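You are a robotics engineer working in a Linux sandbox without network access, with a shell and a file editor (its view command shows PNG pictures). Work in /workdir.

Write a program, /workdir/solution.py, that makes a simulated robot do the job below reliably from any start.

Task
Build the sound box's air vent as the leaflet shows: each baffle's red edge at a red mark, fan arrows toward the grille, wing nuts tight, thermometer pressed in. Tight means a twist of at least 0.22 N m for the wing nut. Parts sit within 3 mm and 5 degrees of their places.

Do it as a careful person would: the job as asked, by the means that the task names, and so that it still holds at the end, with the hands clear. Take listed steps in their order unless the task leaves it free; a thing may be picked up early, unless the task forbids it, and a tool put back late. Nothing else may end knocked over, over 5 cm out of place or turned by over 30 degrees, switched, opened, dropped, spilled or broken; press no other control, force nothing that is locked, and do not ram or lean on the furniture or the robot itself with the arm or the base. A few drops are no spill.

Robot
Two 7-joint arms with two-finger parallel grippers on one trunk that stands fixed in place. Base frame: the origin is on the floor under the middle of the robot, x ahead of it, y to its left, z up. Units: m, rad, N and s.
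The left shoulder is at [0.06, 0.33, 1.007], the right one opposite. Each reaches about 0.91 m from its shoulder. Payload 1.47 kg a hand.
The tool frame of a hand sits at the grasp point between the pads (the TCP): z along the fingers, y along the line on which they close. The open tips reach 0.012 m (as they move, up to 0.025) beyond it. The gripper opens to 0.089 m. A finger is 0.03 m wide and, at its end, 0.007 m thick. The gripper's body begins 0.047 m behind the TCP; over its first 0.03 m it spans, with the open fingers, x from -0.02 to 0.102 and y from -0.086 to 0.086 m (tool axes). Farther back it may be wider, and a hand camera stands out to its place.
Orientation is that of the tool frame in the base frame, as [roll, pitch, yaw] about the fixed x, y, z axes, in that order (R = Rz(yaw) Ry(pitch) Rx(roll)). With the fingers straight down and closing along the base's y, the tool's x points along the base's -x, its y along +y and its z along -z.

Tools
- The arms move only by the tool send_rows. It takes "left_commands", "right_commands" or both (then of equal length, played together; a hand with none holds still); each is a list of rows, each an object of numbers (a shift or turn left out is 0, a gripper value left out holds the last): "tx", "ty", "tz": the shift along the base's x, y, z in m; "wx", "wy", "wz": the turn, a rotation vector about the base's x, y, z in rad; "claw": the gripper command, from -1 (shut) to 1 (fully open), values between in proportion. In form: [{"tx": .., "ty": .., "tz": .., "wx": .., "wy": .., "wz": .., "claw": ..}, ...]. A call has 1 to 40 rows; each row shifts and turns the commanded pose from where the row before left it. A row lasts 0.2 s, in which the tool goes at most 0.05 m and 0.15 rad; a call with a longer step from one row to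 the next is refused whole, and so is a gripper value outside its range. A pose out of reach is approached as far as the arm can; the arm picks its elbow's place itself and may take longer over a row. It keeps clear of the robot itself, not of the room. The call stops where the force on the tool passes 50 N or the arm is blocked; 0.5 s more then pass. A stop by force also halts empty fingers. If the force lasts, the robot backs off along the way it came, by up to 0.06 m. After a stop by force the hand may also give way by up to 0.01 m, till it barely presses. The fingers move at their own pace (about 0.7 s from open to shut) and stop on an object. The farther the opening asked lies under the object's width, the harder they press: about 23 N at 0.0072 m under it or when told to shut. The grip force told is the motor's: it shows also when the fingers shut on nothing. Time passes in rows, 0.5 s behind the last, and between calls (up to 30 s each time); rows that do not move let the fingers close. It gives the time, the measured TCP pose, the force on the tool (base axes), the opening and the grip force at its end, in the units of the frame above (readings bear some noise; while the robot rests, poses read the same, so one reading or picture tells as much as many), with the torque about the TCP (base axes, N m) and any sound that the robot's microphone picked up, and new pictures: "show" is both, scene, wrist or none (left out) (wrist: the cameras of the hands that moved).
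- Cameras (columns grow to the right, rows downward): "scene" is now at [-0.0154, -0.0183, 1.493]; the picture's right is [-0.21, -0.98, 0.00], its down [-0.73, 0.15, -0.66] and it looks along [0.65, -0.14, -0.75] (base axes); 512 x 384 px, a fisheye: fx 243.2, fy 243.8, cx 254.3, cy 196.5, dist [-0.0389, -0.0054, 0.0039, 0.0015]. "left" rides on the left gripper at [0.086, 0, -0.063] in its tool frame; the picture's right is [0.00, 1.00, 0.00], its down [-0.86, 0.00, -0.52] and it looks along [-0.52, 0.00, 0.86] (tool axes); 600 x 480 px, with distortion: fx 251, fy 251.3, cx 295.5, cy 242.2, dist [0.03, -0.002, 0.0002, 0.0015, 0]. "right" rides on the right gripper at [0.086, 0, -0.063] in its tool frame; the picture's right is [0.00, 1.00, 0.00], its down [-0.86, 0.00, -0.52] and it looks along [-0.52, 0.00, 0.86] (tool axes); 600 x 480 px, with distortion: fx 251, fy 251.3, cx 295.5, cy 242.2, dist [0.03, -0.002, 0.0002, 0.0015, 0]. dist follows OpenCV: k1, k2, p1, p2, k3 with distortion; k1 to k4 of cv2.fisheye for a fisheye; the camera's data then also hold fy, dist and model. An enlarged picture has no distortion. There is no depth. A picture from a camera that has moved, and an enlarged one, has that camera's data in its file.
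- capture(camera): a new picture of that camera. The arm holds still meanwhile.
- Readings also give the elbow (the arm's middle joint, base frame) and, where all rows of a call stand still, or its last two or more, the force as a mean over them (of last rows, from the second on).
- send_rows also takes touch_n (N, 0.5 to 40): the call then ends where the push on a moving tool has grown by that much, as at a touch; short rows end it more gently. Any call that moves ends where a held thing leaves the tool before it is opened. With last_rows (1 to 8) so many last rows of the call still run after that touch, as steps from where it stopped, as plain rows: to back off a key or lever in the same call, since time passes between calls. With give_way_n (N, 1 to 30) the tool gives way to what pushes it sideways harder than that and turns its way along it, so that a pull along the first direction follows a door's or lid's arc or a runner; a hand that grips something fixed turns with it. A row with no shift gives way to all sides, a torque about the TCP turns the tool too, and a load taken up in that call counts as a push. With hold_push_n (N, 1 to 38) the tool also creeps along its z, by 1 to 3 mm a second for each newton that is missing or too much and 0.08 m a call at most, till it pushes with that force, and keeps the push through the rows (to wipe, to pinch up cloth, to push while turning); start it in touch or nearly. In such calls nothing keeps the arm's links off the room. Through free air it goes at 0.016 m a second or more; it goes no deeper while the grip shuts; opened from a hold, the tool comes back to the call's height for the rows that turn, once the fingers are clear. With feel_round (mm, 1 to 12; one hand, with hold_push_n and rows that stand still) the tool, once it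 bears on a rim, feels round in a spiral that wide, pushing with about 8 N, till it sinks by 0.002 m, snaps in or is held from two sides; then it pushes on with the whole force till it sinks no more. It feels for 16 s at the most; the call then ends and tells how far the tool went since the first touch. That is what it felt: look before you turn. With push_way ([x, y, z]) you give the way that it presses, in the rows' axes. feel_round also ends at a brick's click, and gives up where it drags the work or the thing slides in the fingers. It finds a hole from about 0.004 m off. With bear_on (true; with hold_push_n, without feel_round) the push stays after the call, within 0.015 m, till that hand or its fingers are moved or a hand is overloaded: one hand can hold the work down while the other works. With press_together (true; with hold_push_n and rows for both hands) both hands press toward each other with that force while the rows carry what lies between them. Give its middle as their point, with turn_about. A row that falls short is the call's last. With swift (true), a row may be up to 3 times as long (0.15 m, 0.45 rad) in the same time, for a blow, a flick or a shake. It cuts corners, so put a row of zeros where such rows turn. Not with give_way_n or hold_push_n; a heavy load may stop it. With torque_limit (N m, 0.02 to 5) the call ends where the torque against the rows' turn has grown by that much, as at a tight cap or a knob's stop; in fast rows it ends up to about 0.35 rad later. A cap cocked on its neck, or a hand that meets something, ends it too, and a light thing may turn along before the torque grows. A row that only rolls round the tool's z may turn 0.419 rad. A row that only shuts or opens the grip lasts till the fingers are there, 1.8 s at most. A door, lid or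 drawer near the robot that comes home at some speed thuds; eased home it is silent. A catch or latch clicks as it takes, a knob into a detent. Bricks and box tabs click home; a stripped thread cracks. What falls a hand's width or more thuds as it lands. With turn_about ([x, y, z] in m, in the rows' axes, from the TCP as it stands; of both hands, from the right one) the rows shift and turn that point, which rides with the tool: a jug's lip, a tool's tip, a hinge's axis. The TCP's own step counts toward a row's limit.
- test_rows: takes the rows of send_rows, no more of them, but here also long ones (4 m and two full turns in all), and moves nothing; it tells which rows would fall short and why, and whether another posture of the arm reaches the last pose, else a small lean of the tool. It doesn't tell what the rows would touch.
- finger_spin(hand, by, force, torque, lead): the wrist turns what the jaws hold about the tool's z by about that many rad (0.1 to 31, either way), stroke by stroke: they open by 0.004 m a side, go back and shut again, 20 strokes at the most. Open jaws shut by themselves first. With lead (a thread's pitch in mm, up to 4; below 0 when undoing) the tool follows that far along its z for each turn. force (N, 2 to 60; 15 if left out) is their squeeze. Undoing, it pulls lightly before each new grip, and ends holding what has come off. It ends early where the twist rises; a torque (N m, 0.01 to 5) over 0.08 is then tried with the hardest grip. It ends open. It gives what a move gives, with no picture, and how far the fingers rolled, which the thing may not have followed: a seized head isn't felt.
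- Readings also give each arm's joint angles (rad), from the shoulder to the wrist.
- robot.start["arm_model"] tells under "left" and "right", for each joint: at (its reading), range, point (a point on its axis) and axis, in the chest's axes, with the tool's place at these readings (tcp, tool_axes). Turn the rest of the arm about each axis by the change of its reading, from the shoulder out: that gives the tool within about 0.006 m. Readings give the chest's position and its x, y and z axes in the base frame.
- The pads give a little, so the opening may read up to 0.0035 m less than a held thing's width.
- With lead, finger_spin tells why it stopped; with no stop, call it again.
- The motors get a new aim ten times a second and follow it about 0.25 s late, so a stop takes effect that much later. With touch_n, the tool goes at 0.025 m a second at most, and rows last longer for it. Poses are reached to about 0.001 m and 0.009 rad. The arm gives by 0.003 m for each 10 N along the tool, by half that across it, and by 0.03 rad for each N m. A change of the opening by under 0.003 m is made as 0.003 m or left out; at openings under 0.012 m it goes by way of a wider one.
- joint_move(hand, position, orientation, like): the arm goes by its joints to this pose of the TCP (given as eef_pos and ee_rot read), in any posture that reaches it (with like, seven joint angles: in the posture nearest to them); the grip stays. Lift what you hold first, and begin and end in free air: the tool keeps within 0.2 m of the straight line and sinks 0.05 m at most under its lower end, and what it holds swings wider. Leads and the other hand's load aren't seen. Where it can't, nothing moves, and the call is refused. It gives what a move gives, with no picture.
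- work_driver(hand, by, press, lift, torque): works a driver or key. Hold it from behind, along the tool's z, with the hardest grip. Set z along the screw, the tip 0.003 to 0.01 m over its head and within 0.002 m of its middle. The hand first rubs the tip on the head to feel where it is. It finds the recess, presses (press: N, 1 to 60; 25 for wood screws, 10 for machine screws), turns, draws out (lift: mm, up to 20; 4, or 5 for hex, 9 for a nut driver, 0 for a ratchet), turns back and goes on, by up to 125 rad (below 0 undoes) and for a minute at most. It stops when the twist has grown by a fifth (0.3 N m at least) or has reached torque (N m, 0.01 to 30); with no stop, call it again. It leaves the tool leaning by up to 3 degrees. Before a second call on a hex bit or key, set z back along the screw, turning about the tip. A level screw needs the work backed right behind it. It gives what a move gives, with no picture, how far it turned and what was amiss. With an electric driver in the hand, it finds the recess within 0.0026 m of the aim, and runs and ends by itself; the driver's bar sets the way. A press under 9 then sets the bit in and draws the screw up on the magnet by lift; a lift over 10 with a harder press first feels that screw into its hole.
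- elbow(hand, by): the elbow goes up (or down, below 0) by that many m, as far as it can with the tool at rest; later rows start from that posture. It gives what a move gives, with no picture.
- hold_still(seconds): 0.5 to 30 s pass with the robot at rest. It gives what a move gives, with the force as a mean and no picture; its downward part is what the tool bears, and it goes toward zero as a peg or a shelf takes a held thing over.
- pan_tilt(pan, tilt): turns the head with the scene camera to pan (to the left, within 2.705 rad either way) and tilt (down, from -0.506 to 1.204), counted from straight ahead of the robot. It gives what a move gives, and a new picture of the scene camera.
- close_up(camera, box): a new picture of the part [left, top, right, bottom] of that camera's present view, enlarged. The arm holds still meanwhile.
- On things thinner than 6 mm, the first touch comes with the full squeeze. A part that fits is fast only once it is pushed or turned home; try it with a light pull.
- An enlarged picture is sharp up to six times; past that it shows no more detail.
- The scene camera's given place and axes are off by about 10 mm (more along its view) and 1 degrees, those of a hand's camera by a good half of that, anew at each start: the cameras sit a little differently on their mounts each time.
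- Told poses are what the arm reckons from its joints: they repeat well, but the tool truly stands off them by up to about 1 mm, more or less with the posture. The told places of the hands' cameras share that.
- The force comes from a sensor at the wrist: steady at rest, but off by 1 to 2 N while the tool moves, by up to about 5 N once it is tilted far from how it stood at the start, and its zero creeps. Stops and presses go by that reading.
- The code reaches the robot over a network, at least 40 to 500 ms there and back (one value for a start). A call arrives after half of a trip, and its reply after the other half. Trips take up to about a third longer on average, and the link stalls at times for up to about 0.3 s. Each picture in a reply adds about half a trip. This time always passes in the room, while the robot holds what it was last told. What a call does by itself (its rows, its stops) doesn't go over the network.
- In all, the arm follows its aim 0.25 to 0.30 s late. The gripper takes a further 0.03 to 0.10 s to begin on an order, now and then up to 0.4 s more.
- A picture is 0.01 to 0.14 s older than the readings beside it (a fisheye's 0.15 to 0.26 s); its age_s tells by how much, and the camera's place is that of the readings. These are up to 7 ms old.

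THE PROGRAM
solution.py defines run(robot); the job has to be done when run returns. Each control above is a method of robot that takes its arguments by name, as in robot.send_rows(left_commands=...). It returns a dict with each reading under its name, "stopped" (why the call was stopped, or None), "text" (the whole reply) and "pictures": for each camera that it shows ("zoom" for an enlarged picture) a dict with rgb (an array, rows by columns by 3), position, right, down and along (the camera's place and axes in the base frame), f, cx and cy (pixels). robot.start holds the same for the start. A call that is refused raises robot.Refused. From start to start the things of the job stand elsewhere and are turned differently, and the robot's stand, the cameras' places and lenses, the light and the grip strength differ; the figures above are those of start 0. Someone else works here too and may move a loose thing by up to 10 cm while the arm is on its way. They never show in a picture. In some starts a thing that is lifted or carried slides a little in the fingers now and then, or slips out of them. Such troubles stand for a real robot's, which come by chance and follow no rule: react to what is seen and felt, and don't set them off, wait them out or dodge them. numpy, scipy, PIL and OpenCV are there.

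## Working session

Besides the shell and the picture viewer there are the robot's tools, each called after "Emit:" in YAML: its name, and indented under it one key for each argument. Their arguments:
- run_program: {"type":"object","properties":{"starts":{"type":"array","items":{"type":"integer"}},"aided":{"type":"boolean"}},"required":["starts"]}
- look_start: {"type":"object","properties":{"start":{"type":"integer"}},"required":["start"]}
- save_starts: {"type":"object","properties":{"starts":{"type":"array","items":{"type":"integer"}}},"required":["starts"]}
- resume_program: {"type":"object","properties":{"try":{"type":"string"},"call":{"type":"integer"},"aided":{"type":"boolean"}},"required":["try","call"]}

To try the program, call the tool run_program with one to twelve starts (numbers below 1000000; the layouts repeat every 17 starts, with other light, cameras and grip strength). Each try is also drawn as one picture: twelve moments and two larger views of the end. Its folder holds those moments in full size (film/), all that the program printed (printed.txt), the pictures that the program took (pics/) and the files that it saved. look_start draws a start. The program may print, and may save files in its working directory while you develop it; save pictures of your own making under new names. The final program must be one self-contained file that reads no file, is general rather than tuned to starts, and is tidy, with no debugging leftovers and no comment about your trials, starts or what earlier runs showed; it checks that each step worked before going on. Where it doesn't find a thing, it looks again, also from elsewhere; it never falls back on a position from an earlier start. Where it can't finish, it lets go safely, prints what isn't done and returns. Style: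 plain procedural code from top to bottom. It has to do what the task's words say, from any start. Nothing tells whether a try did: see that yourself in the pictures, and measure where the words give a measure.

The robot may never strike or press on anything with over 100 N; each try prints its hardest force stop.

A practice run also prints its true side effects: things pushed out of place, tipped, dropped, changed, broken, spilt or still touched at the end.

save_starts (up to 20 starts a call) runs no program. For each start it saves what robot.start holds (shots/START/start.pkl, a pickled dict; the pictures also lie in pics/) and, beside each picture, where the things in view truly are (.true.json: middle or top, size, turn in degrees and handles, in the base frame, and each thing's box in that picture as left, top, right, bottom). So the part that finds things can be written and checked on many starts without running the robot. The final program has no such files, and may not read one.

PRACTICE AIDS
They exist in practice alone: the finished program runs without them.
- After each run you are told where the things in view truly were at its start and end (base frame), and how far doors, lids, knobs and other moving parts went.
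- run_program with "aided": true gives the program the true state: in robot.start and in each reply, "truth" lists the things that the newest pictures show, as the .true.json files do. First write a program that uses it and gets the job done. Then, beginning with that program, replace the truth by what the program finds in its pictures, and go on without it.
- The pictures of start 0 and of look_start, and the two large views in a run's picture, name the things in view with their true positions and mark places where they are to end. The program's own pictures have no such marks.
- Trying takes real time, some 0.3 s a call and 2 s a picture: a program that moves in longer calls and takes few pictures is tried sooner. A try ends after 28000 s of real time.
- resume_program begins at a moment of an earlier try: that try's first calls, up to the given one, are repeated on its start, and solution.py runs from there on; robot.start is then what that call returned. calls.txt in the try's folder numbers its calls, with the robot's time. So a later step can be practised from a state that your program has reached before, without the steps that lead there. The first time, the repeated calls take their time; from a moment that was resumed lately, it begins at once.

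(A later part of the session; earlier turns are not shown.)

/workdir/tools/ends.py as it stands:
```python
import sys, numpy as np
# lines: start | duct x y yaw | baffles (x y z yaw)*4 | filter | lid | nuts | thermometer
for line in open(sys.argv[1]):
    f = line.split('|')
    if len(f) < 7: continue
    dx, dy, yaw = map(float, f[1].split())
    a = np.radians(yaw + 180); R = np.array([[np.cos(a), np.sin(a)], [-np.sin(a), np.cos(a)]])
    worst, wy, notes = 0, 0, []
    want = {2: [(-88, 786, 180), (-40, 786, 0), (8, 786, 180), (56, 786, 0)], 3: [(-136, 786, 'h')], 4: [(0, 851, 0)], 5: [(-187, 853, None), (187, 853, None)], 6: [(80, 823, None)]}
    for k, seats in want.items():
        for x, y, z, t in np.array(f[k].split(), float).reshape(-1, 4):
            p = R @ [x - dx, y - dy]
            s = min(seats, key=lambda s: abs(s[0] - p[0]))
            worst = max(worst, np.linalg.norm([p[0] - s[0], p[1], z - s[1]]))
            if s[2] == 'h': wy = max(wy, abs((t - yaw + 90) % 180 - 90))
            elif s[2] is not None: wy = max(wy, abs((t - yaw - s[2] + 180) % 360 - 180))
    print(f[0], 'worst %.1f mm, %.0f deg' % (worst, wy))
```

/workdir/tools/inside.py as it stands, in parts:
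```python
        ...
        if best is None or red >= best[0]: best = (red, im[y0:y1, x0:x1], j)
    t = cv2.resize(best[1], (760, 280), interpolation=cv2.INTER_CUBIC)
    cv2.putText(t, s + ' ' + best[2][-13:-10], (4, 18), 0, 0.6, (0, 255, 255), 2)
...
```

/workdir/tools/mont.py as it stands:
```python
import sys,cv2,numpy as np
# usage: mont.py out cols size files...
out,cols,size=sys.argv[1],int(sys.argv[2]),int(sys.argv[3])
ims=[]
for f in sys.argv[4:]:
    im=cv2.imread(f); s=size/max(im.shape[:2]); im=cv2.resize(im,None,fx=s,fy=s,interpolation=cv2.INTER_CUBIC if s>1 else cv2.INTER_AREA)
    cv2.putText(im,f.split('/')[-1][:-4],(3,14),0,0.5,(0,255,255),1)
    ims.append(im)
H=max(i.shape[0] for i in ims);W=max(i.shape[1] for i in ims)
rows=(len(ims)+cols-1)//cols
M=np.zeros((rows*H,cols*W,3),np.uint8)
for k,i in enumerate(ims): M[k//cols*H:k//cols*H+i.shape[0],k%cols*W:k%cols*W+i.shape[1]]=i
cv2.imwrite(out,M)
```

Emit:
run_program:
  starts: [120,121,122,123,124,125,126,127,128,129]

```text
start 120: the program ran to its end; ended at 1070 s after 512 calls; force stops 0; side effects: none; picture: runs/046_start120/film.png
truly, at the start (base frame, m): plywood duct middle [0.581, -0.095, 0.79], turned -87.0 degrees; green grille middle [0.408, -0.412, 0.781], turned -89.0 degrees; fan middle [0.357, -0.592, 0.776], turned 136.0 degrees; baffle board middle [0.447, 0.319, 0.781], turned -78.0 degrees; baffle board middle [0.458, 0.271, 0.781], turned -78.0 degrees; baffle board middle [0.468, 0.222, 0.781], turned -78.0 degrees; baffle board middle [0.479, 0.173, 0.781], turned -78.0 degrees; dust filter middle [0.407, -0.352, 0.781], turned -89.0 degrees; duct lid middle [0.352, -0.094, 0.746], turned -91.0 degrees; wing nut middle [0.624, -0.345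, 0.799], turned 8.0 degrees; wing nut middle [0.631, -0.399, 0.799], turned 8.0 degrees; dial thermometer middle [0.525, -0.541, 0.742], turned 26.0 degrees; fan holder middle [0.408, -0.417, 0.741], turned -89.0 degrees; baffle holder middle [0.463, 0.246, 0.741], turned -78.0 degrees; wing nut holder middle [0.632, -0.404, 0.762], turned -82.0 degrees; leaflet middle [0.826, -0.129, 0.863], turned -82.0 degrees
truly, at the end (base frame, m): plywood duct middle [0.582, -0.096, 0.79], turned -87.0 degrees; baffle board middle [0.579, -0.039, 0.786], turned -87.0 degrees; baffle board middle [0.584, -0.136, 0.786], turned -87.0 degrees; baffle board middle [0.582, -0.087, 0.786], turned 93.0 degrees; baffle board middle [0.586, -0.184, 0.786], turned 93.0 degrees; dust filter middle [0.589, -0.232, 0.786], turned -87.0 degrees; duct lid middle [0.582, -0.095, 0.851], turned -87.0 degrees; wing nut middle [0.573, 0.091, 0.853], turned -180.0 degrees; wing nut middle [0.591, -0.283, 0.853], turned -135.0 degrees; dial thermometer middle [0.578, -0.016, 0.823], turned 40.0 degrees; fan holder middle [0.408, -0.417, 0.741], turned -89.0 degrees
The air vent is built.

start 121: the program ran to its end; ended at 1459 s after 702 calls; force stops 0; side effects: none; picture: runs/046_start121/film.png
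truly, at the start (base frame, m): plywood duct middle [0.645, -0.036, 0.79], turned -104.0 degrees; green grille middle [0.522, -0.385, 0.781], turned -95.0 degrees; fan middle [0.516, -0.45, 0.78], turned 85.0 degrees; baffle board middle [0.548, 0.39, 0.781], turned -114.0 degrees; baffle board middle [0.528, 0.345, 0.781], turned -114.0 degrees; baffle board middle [0.508, 0.299, 0.781], turned -114.0 degrees; baffle board middle [0.488, 0.253, 0.781], turned -114.0 degrees; dust filter middle [0.528, -0.325, 0.781], turned -95.0 degrees; duct lid middle [0.435, -0.01, 0.746], turned -90.0 degrees; wing nut middle [0.657, -0.315, 0.799], turned -6.0 degrees; dial thermometer middle [0.8, -0.312, 0.742], turned 174.0 degrees; fan holder middle [0.522, -0.39, 0.741], turned -95.0 degrees; baffle holder middle [0.518, 0.322, 0.741], turned -114.0 degrees; wing nut holder middle [0.65, -0.374, 0.762], turned -96.0 degrees
truly, at the end (base frame, m): plywood duct middle [0.645, -0.036, 0.79], turned -104.0 degrees; baffle board middle [0.623, -0.121, 0.786], turned 76.0 degrees; baffle board middle [0.647, -0.028, 0.786], turned 76.0 degrees; baffle board middle [0.66, 0.018, 0.786], turned -104.0 degrees; baffle board middle [0.636, -0.075, 0.786], turned -104.0 degrees; dust filter middle [0.612, -0.169, 0.786], turned -104.0 degrees; duct lid middle [0.646, -0.036, 0.851], turned -104.0 degrees; wing nut middle [0.599, -0.218, 0.853], turned 48.0 degrees; wing nut middle [0.691, 0.145, 0.853], turned -78.0 degrees; dial thermometer middle [0.666, 0.042, 0.823], turned 83.0 degrees; fan holder middle [0.521, -0.39, 0.741], turned -95.0 degrees
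Trouble: the wing nut slipped out of the fingers
Trouble: the fingers did not close on the wing nut
Trouble: the wing nut slipped out of the fingers
The air vent is built.

start 122: the program ran to its end; ended at 935 s after 504 calls; force stops 0; side effects: none; picture: runs/046_start122/film.png
truly, at the start (base frame, m): plywood duct middle [0.6, -0.144, 0.79], turned -72.0 degrees; green grille middle [0.426, -0.479, 0.781], turned -77.0 degrees; fan middle [0.58, -0.653, 0.776], turned 86.0 degrees; baffle board middle [0.521, 0.313, 0.781], turned -79.0 degrees; baffle board middle [0.531, 0.264, 0.781], turned -79.0 degrees; baffle board middle [0.54, 0.215, 0.781], turned -79.0 degrees; baffle board middle [0.549, 0.165, 0.781], turned -79.0 degrees; dust filter middle [0.412, -0.421, 0.781], turned -77.0 degrees; duct lid middle [0.396, -0.134, 0.746], turned -93.0 degrees; wing nut middle [0.591, -0.414, 0.799], turned 6.0 degrees; wing nut middle [0.596, -0.468, 0.799], turned 6.0 degrees; dial thermometer middle [0.708, -0.434, 0.742], turned 43.0 degrees; wing nut holder middle [0.597, -0.473, 0.762], turned -84.0 degrees; fan holder middle [0.428, -0.484, 0.741], turned -77.0 degrees; baffle holder middle [0.535, 0.239, 0.741], turned -79.0 degrees
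truly, at the end (base frame, m): plywood duct middle [0.601, -0.143, 0.79], turned -72.0 degrees; baffle board middle [0.584, -0.091, 0.786], turned -72.0 degrees; baffle board middle [0.613, -0.181, 0.786], turned -72.0 degrees; baffle board middle [0.598, -0.136, 0.786], turned 108.0 degrees; baffle board middle [0.629, -0.227, 0.786], turned 108.0 degrees; duct lid middle [0.602, -0.144, 0.851], turned -72.0 degrees; wing nut middle [0.659, -0.321, 0.853], turned -81.0 degrees; wing nut middle [0.543, 0.034, 0.853], turned -80.0 degrees; dial thermometer middle [0.577, -0.068, 0.823], turned 18.0 degrees; fan holder middle [0.428, -0.484, 0.741], turned -77.0 degrees; wing nut holder middle [0.597, -0.473, 0.762], turned -84.0 degrees
The air vent is built.

start 123: the program ran to its end; ended at 1026 s after 561 calls; force stops 0; side effects: none; picture: runs/046_start123/film.png
truly, at the start (base frame, m): plywood duct middle [0.599, 0.008, 0.79], turned -93.0 degrees; green grille middle [0.53, -0.33, 0.781], turned -90.0 degrees; fan middle [0.506, -0.53, 0.776], turned -11.0 degrees; baffle board middle [0.579, 0.445, 0.781], turned -61.0 degrees; baffle board middle [0.603, 0.401, 0.781], turned -61.0 degrees; baffle board middle [0.628, 0.357, 0.781], turned -61.0 degrees; baffle board middle [0.652, 0.313, 0.781], turned -61.0 degrees; dust filter middle [0.53, -0.27, 0.781], turned -90.0 degrees; duct lid middle [0.452, 0.003, 0.746], turned -91.0 degrees; wing nut middle [0.641, -0.266, 0.799], turned 1.0 degrees; wing nut middle [0.641, -0.321, 0.799], turned 1.0 degrees; dial thermometer middle [0.784, -0.374, 0.742], turned 119.0 degrees; baffle holder middle [0.616, 0.379, 0.741], turned -61.0 degrees; fan holder middle [0.53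, -0.335, 0.741], turned -90.0 degrees
truly, at the end (base frame, m): plywood duct middle [0.599, 0.008, 0.79], turned -93.0 degrees; baffle board middle [0.603, 0.063, 0.786], turned -93.0 degrees; baffle board middle [0.598, -0.032, 0.786], turned -93.0 degrees; baffle board middle [0.6, 0.016, 0.786], turned 87.0 degrees; baffle board middle [0.596, -0.08, 0.786], turned 87.0 degrees; dust filter middle [0.593, -0.128, 0.786], turned -93.0 degrees; duct lid middle [0.598, 0.008, 0.851], turned -93.0 degrees; wing nut middle [0.59, -0.179, 0.853], turned -125.0 degrees; dial thermometer middle [0.602, 0.088, 0.823], turned -26.0 degrees
The air vent is built.

start 124: the program ran to its end; ended at 1577 s after 749 calls; force stops 0; side effects: none; picture: runs/046_start124/film.png
truly, at the start (base frame, m): plywood duct middle [0.699, -0.001, 0.79], turned -79.0 degrees; green grille middle [0.575, -0.333, 0.781], turned -93.0 degrees; fan middle [0.641, -0.464, 0.776], turned -102.0 degrees; baffle board middle [0.664, 0.451, 0.781], turned -105.0 degrees; baffle board middle [0.65, 0.402, 0.781], turned -105.0 degrees; baffle board middle [0.637, 0.354, 0.781], turned -105.0 degrees; baffle board middle [0.624, 0.306, 0.781], turned -105.0 degrees; dust filter middle [0.578, -0.273, 0.781], turned -93.0 degrees; duct lid middle [0.493, -0.02, 0.746], turned -88.0 degrees; wing nut middle [0.716, -0.254, 0.799], turned -3.0 degrees; dial thermometer middle [0.886, -0.356, 0.742], turned -79.0 degrees; fan holder middle [0.574, -0.338, 0.741], turned -93.0 degrees; wing nut holder middle [0.713, -0.314, 0.762], turned -93.0 degrees
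truly, at the end (base frame, m): plywood duct middle [0.687, -0.014, 0.79], turned -83.0 degrees; baffle board middle [0.681, 0.041, 0.786], turned -83.0 degrees; baffle board middle [0.693, -0.054, 0.786], turned -83.0 degrees; baffle board middle [0.699, -0.101, 0.786], turned 97.0 degrees; baffle board middle [0.686, -0.006, 0.786], turned 97.0 degrees; dust filter middle [0.705, -0.149, 0.786], turned -83.0 degrees; duct lid middle [0.687, -0.015, 0.851], turned -83.0 degrees; wing nut middle [0.71, -0.199, 0.853], turned 14.0 degrees; wing nut middle [0.664, 0.172, 0.853], turned -112.0 degrees; dial thermometer middle [0.678, 0.065, 0.823], turned 124.0 degrees
Trouble: the right camera's pictures of the duct do not agree
Trouble: the right camera's pictures of the duct do not agree
The air vent is built.

start 125: the program ran to its end; ended at 983 s after 548 calls; force stops 0; side effects: none; picture: runs/046_start125/film.png
truly, at the start (base frame, m): plywood duct middle [0.706, -0.009, 0.79], turned -74.0 degrees; green grille middle [0.544, -0.372, 0.781], turned -91.0 degrees; fan middle [0.667, -0.495, 0.776], turned -45.0 degrees; baffle board middle [0.506, 0.425, 0.781], turned -84.0 degrees; baffle board middle [0.512, 0.376, 0.781], turned -84.0 degrees; baffle board middle [0.517, 0.326, 0.781], turned -84.0 degrees; baffle board middle [0.523, 0.276, 0.781], turned -84.0 degrees; dust filter middle [0.546, -0.312, 0.781], turned -91.0 degrees; duct lid middle [0.496, -0.01, 0.746], turned -93.0 degrees; wing nut middle [0.707, -0.262, 0.799], turned -5.0 degrees; wing nut middle [0.703, -0.317, 0.799], turned -5.0 degrees; dial thermometer middle [0.835, -0.387, 0.742], turned -33.0 degrees; fan holder middle [0.544, -0.377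, 0.741], turned -91.0 degrees; baffle holder middle [0.515, 0.351, 0.741], turned -84.0 degrees; wing nut holder middle [0.703, -0.322, 0.762], turned -95.0 degrees
truly, at the end (base frame, m): plywood duct middle [0.682, -0.009, 0.79], turned -80.0 degrees; baffle board middle [0.697, -0.097, 0.786], turned 100.0 degrees; baffle board middle [0.689, -0.049, 0.786], turned -80.0 degrees; baffle board middle [0.672, 0.046, 0.786], turned -80.0 degrees; baffle board middle [0.68, -0.002, 0.786], turned 100.0 degrees; dust filter middle [0.706, -0.144, 0.786], turned -80.0 degrees; duct lid middle [0.682, -0.009, 0.851], turned -80.0 degrees; wing nut middle [0.714, -0.194, 0.853], turned 159.0 degrees; wing nut middle [0.65, 0.175, 0.853], turned 61.0 degrees; dial thermometer middle [0.668, 0.07, 0.823], turned 97.0 degrees
The air vent is built.

start 126: the program ran to its end; ended at 945 s after 512 calls; force stops 0; side effects: none; picture: runs/046_start126/film.png
truly, at the start (base frame, m): plywood duct middle [0.62, -0.136, 0.79], turned -103.0 degrees; green grille middle [0.458, -0.48, 0.781], turned -82.0 degrees; fan middle [0.677, -0.651, 0.776], turned 8.0 degrees; baffle board middle [0.484, 0.281, 0.781], turned -59.0 degrees; baffle board middle [0.51, 0.238, 0.781], turned -59.0 degrees; baffle board middle [0.535, 0.195, 0.781], turned -59.0 degrees; baffle board middle [0.561, 0.152, 0.781], turned -59.0 degrees; dust filter middle [0.45, -0.421, 0.781], turned -82.0 degrees; duct lid middle [0.444, -0.117, 0.746], turned -91.0 degrees; wing nut middle [0.588, -0.41, 0.799], turned 6.0 degrees; wing nut middle [0.594, -0.465, 0.799], turned 6.0 degrees; dial thermometer middle [0.6, -0.525, 0.773], turned -84.0 degrees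; wing nut holder middle [0.595, -0.47, 0.762], turned -84.0 degrees; fan holder middle [0.459, -0.485, 0.741], turned -82.0 degrees; leaflet middle [0.878, -0.228, 0.863], turned -93.0 degrees; baffle holder middle [0.522, 0.217, 0.741], turned -59.0 degrees
truly, at the end (base frame, m): plywood duct middle [0.621, -0.134, 0.79], turned -102.0 degrees; baffle board middle [0.634, -0.079, 0.786], turned -102.0 degrees; baffle board middle [0.613, -0.173, 0.786], turned -103.0 degrees; baffle board middle [0.623, -0.126, 0.786], turned 78.0 degrees; baffle board middle [0.603, -0.219, 0.786], turned 78.0 degrees; dust filter middle [0.592, -0.267, 0.786], turned -103.0 degrees; duct lid middle [0.621, -0.134, 0.851], turned -102.0 degrees; wing nut middle [0.581, -0.316, 0.853], turned -124.0 degrees; wing nut middle [0.661, 0.049, 0.853], turned 168.0 degrees; dial thermometer middle [0.638, -0.055, 0.823], turned -150.0 degrees; fan holder middle [0.459, -0.485, 0.741], turned -82.0 degrees; wing nut holder middle [0.595, -0.47, 0.762], turned -84.0 degrees
The air vent is built.

start 127: the program ran to its end; ended at 1470 s after 656 calls; force stops 0; side effects: none; picture: runs/046_start127/film.png
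truly, at the start (base frame, m): plywood duct middle [0.589, -0.162, 0.79], turned -94.0 degrees; green grille middle [0.438, -0.52, 0.781], turned -87.0 degrees; fan middle [0.604, -0.66, 0.776], turned -7.0 degrees; baffle board middle [0.581, 0.305, 0.781], turned -62.0 degrees; baffle board middle [0.605, 0.26, 0.781], turned -62.0 degrees; baffle board middle [0.628, 0.216, 0.781], turned -62.0 degrees; baffle board middle [0.652, 0.172, 0.781], turned -62.0 degrees; dust filter middle [0.435, -0.46, 0.781], turned -87.0 degrees; duct lid middle [0.418, -0.071, 0.746], turned -91.0 degrees; wing nut middle [0.61, -0.41, 0.799], turned 0.0 degrees; wing nut middle [0.61, -0.465, 0.799], turned 0.0 degrees; dial thermometer middle [0.817, -0.54, 0.742], turned 134.0 degrees; wing nut holder middle [0.61, -0.47, 0.762], turned -90.0 degrees; fan holder middle [0.438, -0.525, 0.741], turned -87.0 degrees; baffle holder middle [0.617, 0.238, 0.741], turned -62.0 degrees; leaflet middle [0.809, -0.128, 0.863], turned -94.0 degrees
truly, at the end (base frame, m): plywood duct middle [0.59, -0.161, 0.79], turned -94.0 degrees; baffle board middle [0.593, -0.105, 0.786], turned -93.0 degrees; baffle board middle [0.59, -0.154, 0.786], turned 87.0 degrees; baffle board middle [0.587, -0.202, 0.786], turned -94.0 degrees; baffle board middle [0.585, -0.249, 0.786], turned 87.0 degrees; dust filter middle [0.582, -0.297, 0.786], turned -93.0 degrees; duct lid middle [0.59, -0.161, 0.851], turned -94.0 degrees; wing nut middle [0.578, -0.348, 0.853], turned 132.0 degrees; wing nut middle [0.602, 0.025, 0.853], turned -122.0 degrees; dial thermometer middle [0.595, -0.082, 0.823], turned 82.0 degrees; fan holder middle [0.438, -0.525, 0.741], turned -87.0 degrees
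Trouble: the right arm was stopped: stopped (right hand): the held thing left the tool; the commanded pose is now the measured one
Trouble: the right arm was stopped: stopped (right hand): the held thing left the tool; the commanded pose is now the measured one
The air vent is built.

start 128: the program ran to its end; ended at 1078 s after 607 calls; force stops 0; side effects: none; picture: runs/046_start128/film.png
truly, at the start (base frame, m): plywood duct middle [0.717, 0.014, 0.79], turned -87.0 degrees; green grille middle [0.632, -0.322, 0.781], turned -89.0 degrees; fan middle [0.53, -0.383, 0.776], turned 156.0 degrees; baffle board middle [0.731, 0.422, 0.781], turned -98.0 degrees; baffle board middle [0.723, 0.373, 0.781], turned -98.0 degrees; baffle board middle [0.716, 0.323, 0.781], turned -98.0 degrees; baffle board middle [0.709, 0.274, 0.781], turned -98.0 degrees; dust filter middle [0.631, -0.262, 0.781], turned -89.0 degrees; duct lid middle [0.549, 0.011, 0.746], turned -88.0 degrees; wing nut middle [0.751, -0.247, 0.799], turned -2.0 degrees; wing nut middle [0.748, -0.302, 0.799], turned -2.0 degrees; dial thermometer middle [0.714, -0.499, 0.742], turned 81.0 degrees; fan holder middle [0.632, -0.327, 0.741], turned -89.0 degrees; baffle holder middle [0.72, 0.348, 0.741], turned -98.0 degrees; wing nut holder middle [0.748, -0.307, 0.762], turned -92.0 degrees
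truly, at the end (base frame, m): plywood duct middle [0.71, 0.015, 0.79], turned -89.0 degrees; baffle board middle [0.71, 0.071, 0.786], turned -89.0 degrees; baffle board middle [0.711, -0.073, 0.786], turned 91.0 degrees; baffle board middle [0.711, -0.026, 0.786], turned -89.0 degrees; baffle board middle [0.71, 0.024, 0.786], turned 91.0 degrees; dust filter middle [0.711, -0.121, 0.786], turned -89.0 degrees; duct lid middle [0.71, 0.015, 0.851], turned -89.0 degrees; wing nut middle [0.707, 0.202, 0.853], turned 149.0 degrees; wing nut middle [0.712, -0.172, 0.853], turned 152.0 degrees; dial thermometer middle [0.709, 0.095, 0.823], turned 73.0 degrees
The air vent is built.

start 129: the program ran to its end; ended at 1092 s after 525 calls; force stops 0; side effects: none; picture: runs/046_start129/film.png
truly, at the start (base frame, m): plywood duct middle [0.557, -0.053, 0.79], turned -74.0 degrees; green grille middle [0.43, -0.38, 0.781], turned -90.0 degrees; fan middle [0.476, -0.555, 0.776], turned 12.0 degrees; baffle board middle [0.441, 0.402, 0.781], turned -84.0 degrees; baffle board middle [0.447, 0.352, 0.781], turned -84.0 degrees; baffle board middle [0.452, 0.302, 0.781], turned -84.0 degrees; baffle board middle [0.458, 0.253, 0.781], turned -84.0 degrees; dust filter middle [0.43, -0.32, 0.781], turned -90.0 degrees; duct lid middle [0.337, -0.01, 0.746], turned -91.0 degrees; wing nut middle [0.546, -0.336, 0.799], turned 0.0 degrees; wing nut middle [0.546, -0.391, 0.799], turned 0.0 degrees; dial thermometer middle [0.696, -0.439, 0.742], turned 155.0 degrees; baffle holder middle [0.45, 0.327, 0.741], turned -84.0 degrees; fan holder middle [0.43, -0.385, 0.741], turned -90.0 degrees; wing nut holder middle [0.546, -0.396,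 0.762], turned -90.0 degrees
truly, at the end (base frame, m): plywood duct middle [0.558, -0.054, 0.79], turned -74.0 degrees; baffle board middle [0.543, 0.0, 0.786], turned -74.0 degrees; baffle board middle [0.557, -0.046, 0.786], turned 106.0 degrees; baffle board middle [0.569, -0.092, 0.786], turned -74.0 degrees; baffle board middle [0.583, -0.139, 0.786], turned 106.0 degrees; dust filter middle [0.595, -0.185, 0.786], turned -74.0 degrees; duct lid middle [0.559, -0.054, 0.851], turned -74.0 degrees; wing nut middle [0.609, -0.234, 0.853], turned -129.0 degrees; wing nut middle [0.508, 0.126, 0.853], turned 137.0 degrees; dial thermometer middle [0.538, 0.023, 0.823], turned 69.0 degrees; fan holder middle [0.43, -0.385, 0.741], turned -90.0 degrees; wing nut holder middle [0.546, -0.396, 0.762], turned -90.0 degrees; baffle holder middle [0.45, 0.327, 0.741], turned -84.0 degrees
The air vent is built.
```

```bash
cd /workdir; cat > /tmp/e46.txt <<'EOF'
120|582 -96 -87|579 -39 786 -87 584 -136 786 -87 582 -87 786 93 586 -184 786 93|589 -232 786 -87|582 -95 851 -87|573 91 853 0 591 -283 853 0|578 -16 823 0
121|645 -36 -104|623 -121 786 76 647 -28 786 76 660 18 786 -104 636 -75 786 -104|612 -169 786 -104|646 -36 851 -104|599 -218 853 0 691 145 853 0|666 42 823 0
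122|601 -143 -72|584 -91 786 -72 613 -181 786 -72 598 -136 786 108 629 -227 786 108||602 -144 851 -72|659 -321 853 0 543 34 853 0|577 -68 823 0
123|599 8 -93|603 63 786 -93 598 -32 786 -93 600 16 786 87 596 -80 786 87|593 -128 786 -93|598 8 851 -93|590 -179 853 0|602 88 823 0
124|687 -14 -83|681 41 786 -83 693 -54 786 -83 699 -101 786 97 686 -6 786 97|705 -149 786 -83|687 -15 851 -83|710 -199 853 0 664 172 853 0|678 65 823 0
125|682 -9 -80|697 -97 786 100 689 -49 786 -80 672 46 786 -80 680 -2 786 100|706 -144 786 -80|682 -9 851 -80|714 -194 853 0 650 175 853 0|668 70 823 0
126|621 -134 -102|634 -79 786 -102 613 -173 786 -103 623 -126 786 78 603 -219 786 78|592 -267 786 -103|621 -134 851 -102|581 -316 853 0 661 49 853 0|638 -55 823 0
127|590 -161 -94|593 -105 786 -93 590 -154 786 87 587 -202 786 -94 585 -249 786 87|582 -297 786 -93|590 -161 851 -94|578 -348 853 0 602 25 853 0|595 -82 823 0
128|710 15 -89|710 71 786 -89 711 -73 786 91 711 -26 786 -89 710 24 786 91|711 -121 786 -89|710 15 851 -89|707 202 853 0 712 -172 853 0|709 95 823 0
129|558 -54 -74|543 0 786 -74 557 -46 786 106 569 -92 786 -74 583 -139 786 106|595 -185 786 -74|559 -54 851 -74|609 -234 853 0 508 126 853 0|538 23 823 0
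EOF
python tools/ends.py /tmp/e46.txt; sed -i 's/(760, 280)/(560, 200)/' tools/inside.py; python tools/inside.py 046 /tmp/e46.txt; for s in 121 123 124 127; do ls runs/046_start$s/pics | grep png | sed 's/_zoom.png//' | tr '\n' ' '; echo; done; sed -n 150,183p dev/p4_edges.py
```

```text
120 worst 1.1 mm, 0 deg
121 worst 1.7 mm, 0 deg
122 worst 1.4 mm, 0 deg
123 worst 1.6 mm, 0 deg
124 worst 1.4 mm, 0 deg
125 worst 1.4 mm, 0 deg
126 worst 1.4 mm, 1 deg
127 worst 1.5 mm, 1 deg
128 worst 1.4 mm, 0 deg
129 worst 2.1 mm, 0 deg
000_left.png 000_right.png 000_scene.png 007_scene.png 008 009 010 011 012 013 018 022 026 030 039 043 047 051 060_scene.png 061 062 063 064 065 066 073 078 081 088 093 096 103 113 114 115 117 123 132 142 143 144 145 151 161 172 173 174 175 180 190 200 201 202 203 209 218 227 228 229 230 236 243 252 253 254 255 261 268 278 279 280 281 286 297 307 308 309 310 316 323 337_scene.png 338 339 340 341 342 343 349 352 356 362 374_scene.png 375 376 377 378 379 380 386 389 392 399 423 432 435 437 458 522 533 554_scene.png 555 556 557 558 559 560 566 569 572 579 605 608 611 618 626 629 631 644 707 714 725 726 727 728 747 
000_left.png 000_right.png 000_scene.png 007_scene.png 008 009 010 011 012 013 018 022 026 029 037 041 045 048 057_scene.png 058 059 060 061 062 063 070 074 077 084 089 092 100 112 113 114 115 121 130 142 143 144 145 151 160 170 171 172 173 179 189 199 200 201 202 207 217 227 228 229 230 236 244 254 255 256 257 262 271 280 281 283 284 289 301 310 311 312 313 318 325 352 361 364 366 380 439 446 454 458 460 473 539 546 556 573 584 585 586 587 603 
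000_left.png 000_right.png 000_scene.png 008_scene.png 009 010 011 012 013 014 019 023 027 031 040 044 048 052 062_scene.png 063 064 065 066 067 068 073 077 080 084 092 095 099 102 110_scene.png 111 112 113 114 115 116 121 124 128 131 138 142 145 148 158_scene.png 159 160 161 162 163 164 171 174 177 184 187 190 198 206 215 226 227 228 229 235 243 254 255 256 257 263 271 277 287 288 289 290 294 295 296 297 302 303 304 305 309 310 311 312 316 317 318 319 323 324 326 327 331 332 333 334 339 349 356 363 370 380 392 400 401 402 403 409 418 424 434 435 436 437 443 451 460 461 462 463 469 477 486 487 488 489 494 503 513 514 515 516 521 529 553 563 566 568 581 643 652 660 663 665 685 752 759 765 777 778 779 780 799 
000_left.png 000_right.png 000_scene.png 007_scene.png 008 009 010 011 012 013 018 022 027 031 039 043 047 051 060_scene.png 061 062 063 064 065 066 072 076 079 087 091 094 101 111 113 114 115 121 130 141 142 144 145 151 160 170 171 172 173 179 188 198 199 200 201 206 215 225 226 227 228 234 242 252 253 254 255 261 269 279 280 281 282 287 298 309 310 311 312 317 324 334 337 339 356 414 423 438_scene.png 439 440 441 442 443 444 450 453 456 463 476 479 483 489 509 512 515 521 539_scene.png 540 541 542 543 544 545 551 554 557 564 574 577 579 592 653 659 674 683 684 685 686 705 
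        mix = mix + np.linalg.solve(normal, pull)
        share = np.sum(hits) / max(len(hits), 20 * len(views))
    return nudge(T, mix @ steps), share


def anchor(view, name):
    """Corrects a picture's viewpoint a little, so that it shows a thing where that is known to be."""
    seen, share = fit(name, PLACE[name], [view], play((2.5, 2.5, 1.5), (0.15, 0.15, 0.4)))
    view["carrier"] = PLACE[name] @ inverse(seen) @ view["carrier"]
    return share > 0.6


def mount_misses(x, hand, mount, duct, views, found):
    MOUNT[hand], PLACE["duct"] = nudge(mount, x[:6] @ play(5, 0.5)), nudge(duct, x[6:] @ play((20, 20, 0), (0, 0, 2)))
    misses = [(across(view, PLACE["duct"], points, normals) - at) * np.sqrt(worth) / sigma
              for view, (points, normals, at, worth, sigma) in zip(views, found)]
    return np.concatenate(misses + [x])


def fit_mount(hand, views, poses):
    """Finds how a hand's camera sits on it from the duct's poses in its pictures. Tells whether all agree."""
    mount, duct = MOUNT[hand], PLACE["duct"]
    x = np.zeros(9)
    for slack in (1.5, 3.0, 2.0):
        found = [matches("duct", T, view, slack) for T, view in zip(poses, views)]
        x = least_squares(mount_misses, x, args=(hand, mount, duct, views, found), loss="soft_l1").x
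        mount_misses(x, hand, mount, duct, views, found)
        poses = [PLACE["duct"]] * len(views)
    agree = min(fit("duct", PLACE["duct"], [view], play(0.2, 0.03))[1] for view in views) > 0.8
    if not agree:
        MOUNT[hand], PLACE["duct"] = mount, duct
    return agree
```

View /workdir/pics/m.png

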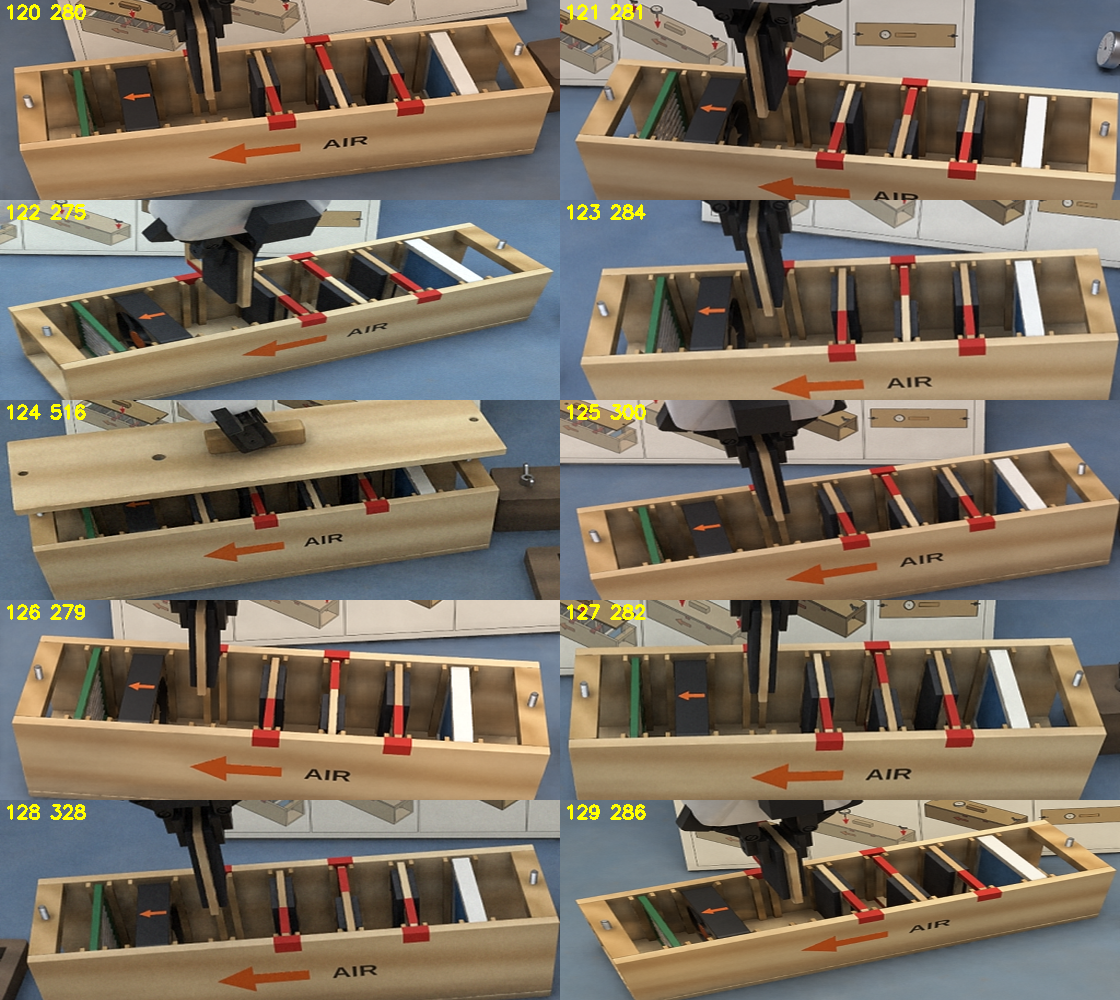

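```bash
cd /workdir && r=runs/046_start124/pics; python tools/mont.py pics/m.png 4 380 $(for n in 040 044 048 052 277 287 288 289 290 331 332; do echo $r/${n}_zoom.png; done) runs/046_start123/pics/587_zoom.png
```

```text
(no output)
```

View /workdir/pics/m.png

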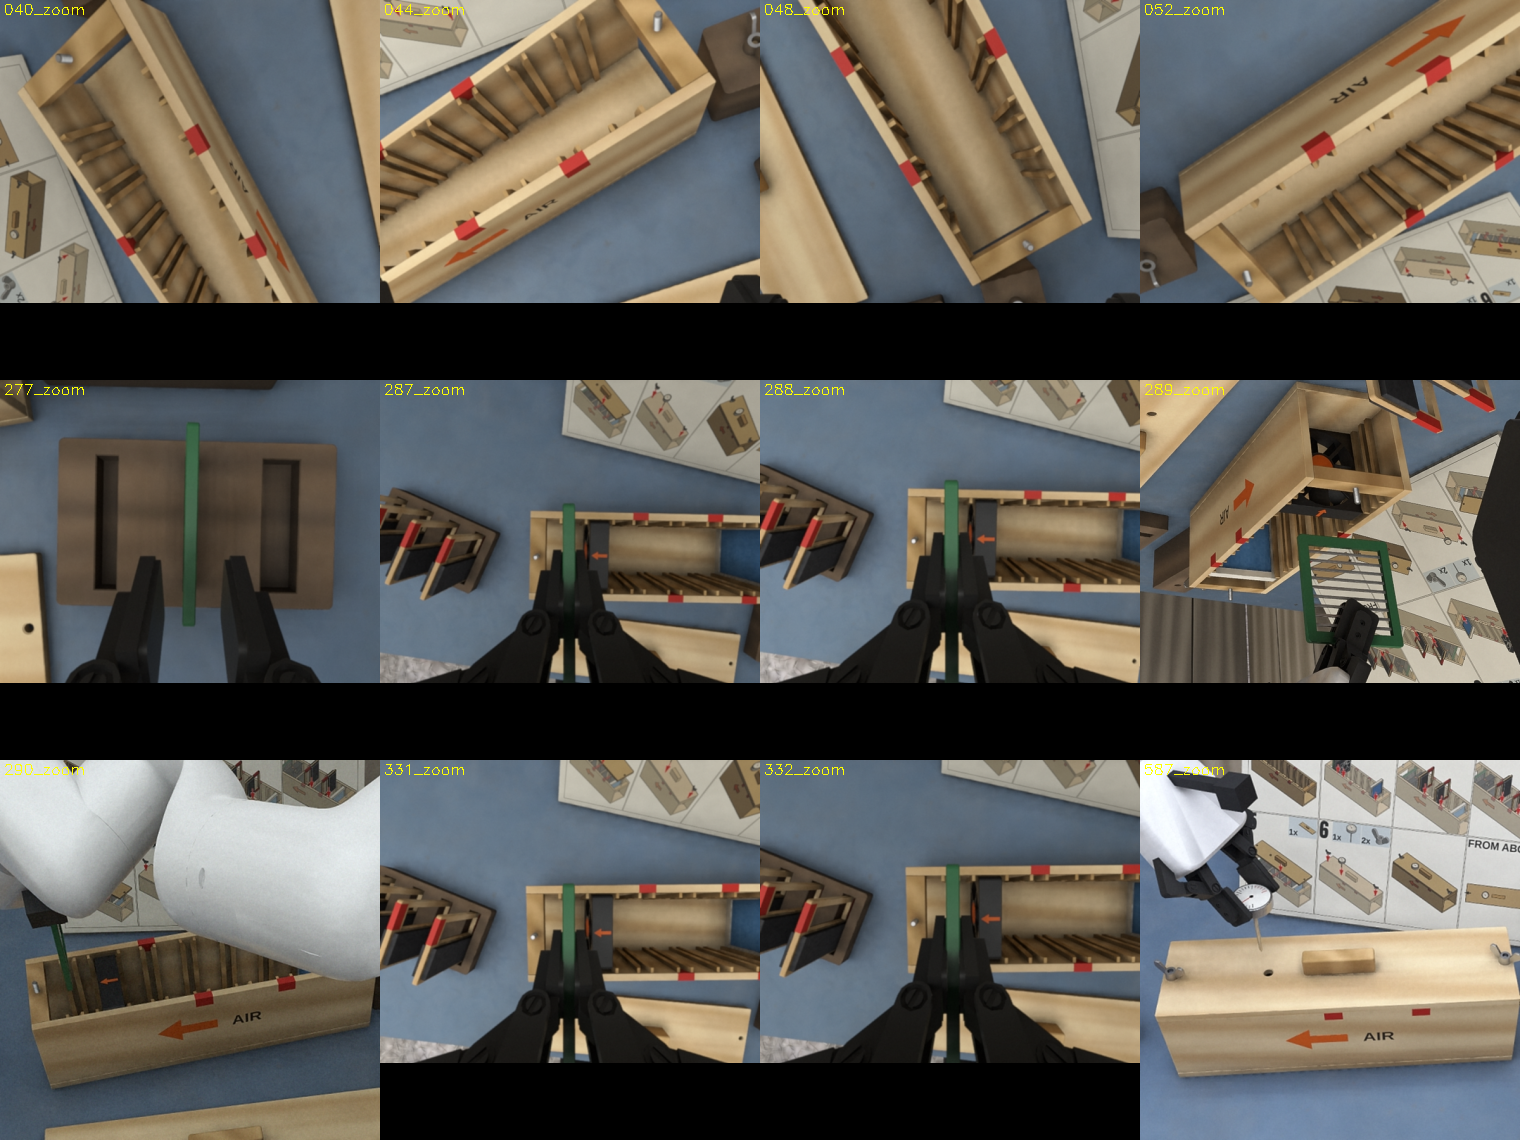

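```bash
cd /workdir && cmp solution.py sol_046.py && echo same && wc -l solution.py && python3 -m py_compile solution.py && grep -nE "open\(|pickle|truth|imwrite|\.save\(|np\.load|start [0-9]|trial|debug" solution.py | head -20; grep -n "^def \|^class \|^import\|^from" solution.py | wc -l; sed -n 1,60p solution.py
```

```text
same
2108 solution.py
180
"""Builds the sound box's air vent as its leaflet shows."""
import itertools

import cv2
import numpy as np
from scipy.optimize import least_squares
from scipy.spatial.transform import Rotation

MM = 0.001
TABLE = 0.73
UP = np.array([0.0, 0.0, 1.0])
HANDS = ("right", "left")
OTHER = {"left": "right", "right": "left"}
SIDE = {"left": 1.0, "right": -1.0}
ROW = ("tx", "ty", "tz", "wx", "wy", "wz")
STILL = {"tx": 0.0}

NOW = {}      # the robot and its newest readings
AIM = {}      # hand -> the pose it was last told to take
LENS = {}     # camera -> a whole picture of it, for its focal length and size
MOUNT = {}    # camera -> its pose on what carries it
PLACE = {}    # thing -> its pose in the base frame
BUILT = {}    # part that is in its place -> its pose in the duct's frame
HELD = {}     # hand -> (thing, its pose in the tool frame)
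DOUBT = {}    # part whose pose is not sure -> the point at which it was last known
HOME = {}     # thing that was moved aside -> the pose to which it goes back
FAILED = []   # the tool poses of grasps that ended in trouble


class Trouble(Exception):
    """A step did not work."""


class Lost(Trouble):
    """A search of the whole table did not find a part."""


# ---------------------------------------------------------------- poses

def unit(v):
    v = np.asarray(v, float)
    return v / np.maximum(np.linalg.norm(v, axis=-1, keepdims=True), 1e-12)


def shift(x=0.0, y=0.0, z=0.0):
    """Pure shifts as 4x4 poses; arrays give stacks of poses."""
    p = np.stack(np.broadcast_arrays(x, y, z), -1)
    T = np.tile(np.eye(4), p.shape[:-1] + (1, 1))
    T[..., :3, 3] = p
    return T


def turn(axis, degrees):
    """Pure turns about "x", "y" or "z" as 4x4 poses."""
    a = np.radians(degrees)
    i, j = {"x": (1, 2), "y": (2, 0), "z": (0, 1)}[axis]
    T = np.tile(np.eye(4), np.shape(a) + (1, 1))
    T[..., i, i] = T[..., j, j] = np.cos(a)
    T[..., j, i] = np.sin(a)
    T[..., i, j] = -np.sin(a)
```

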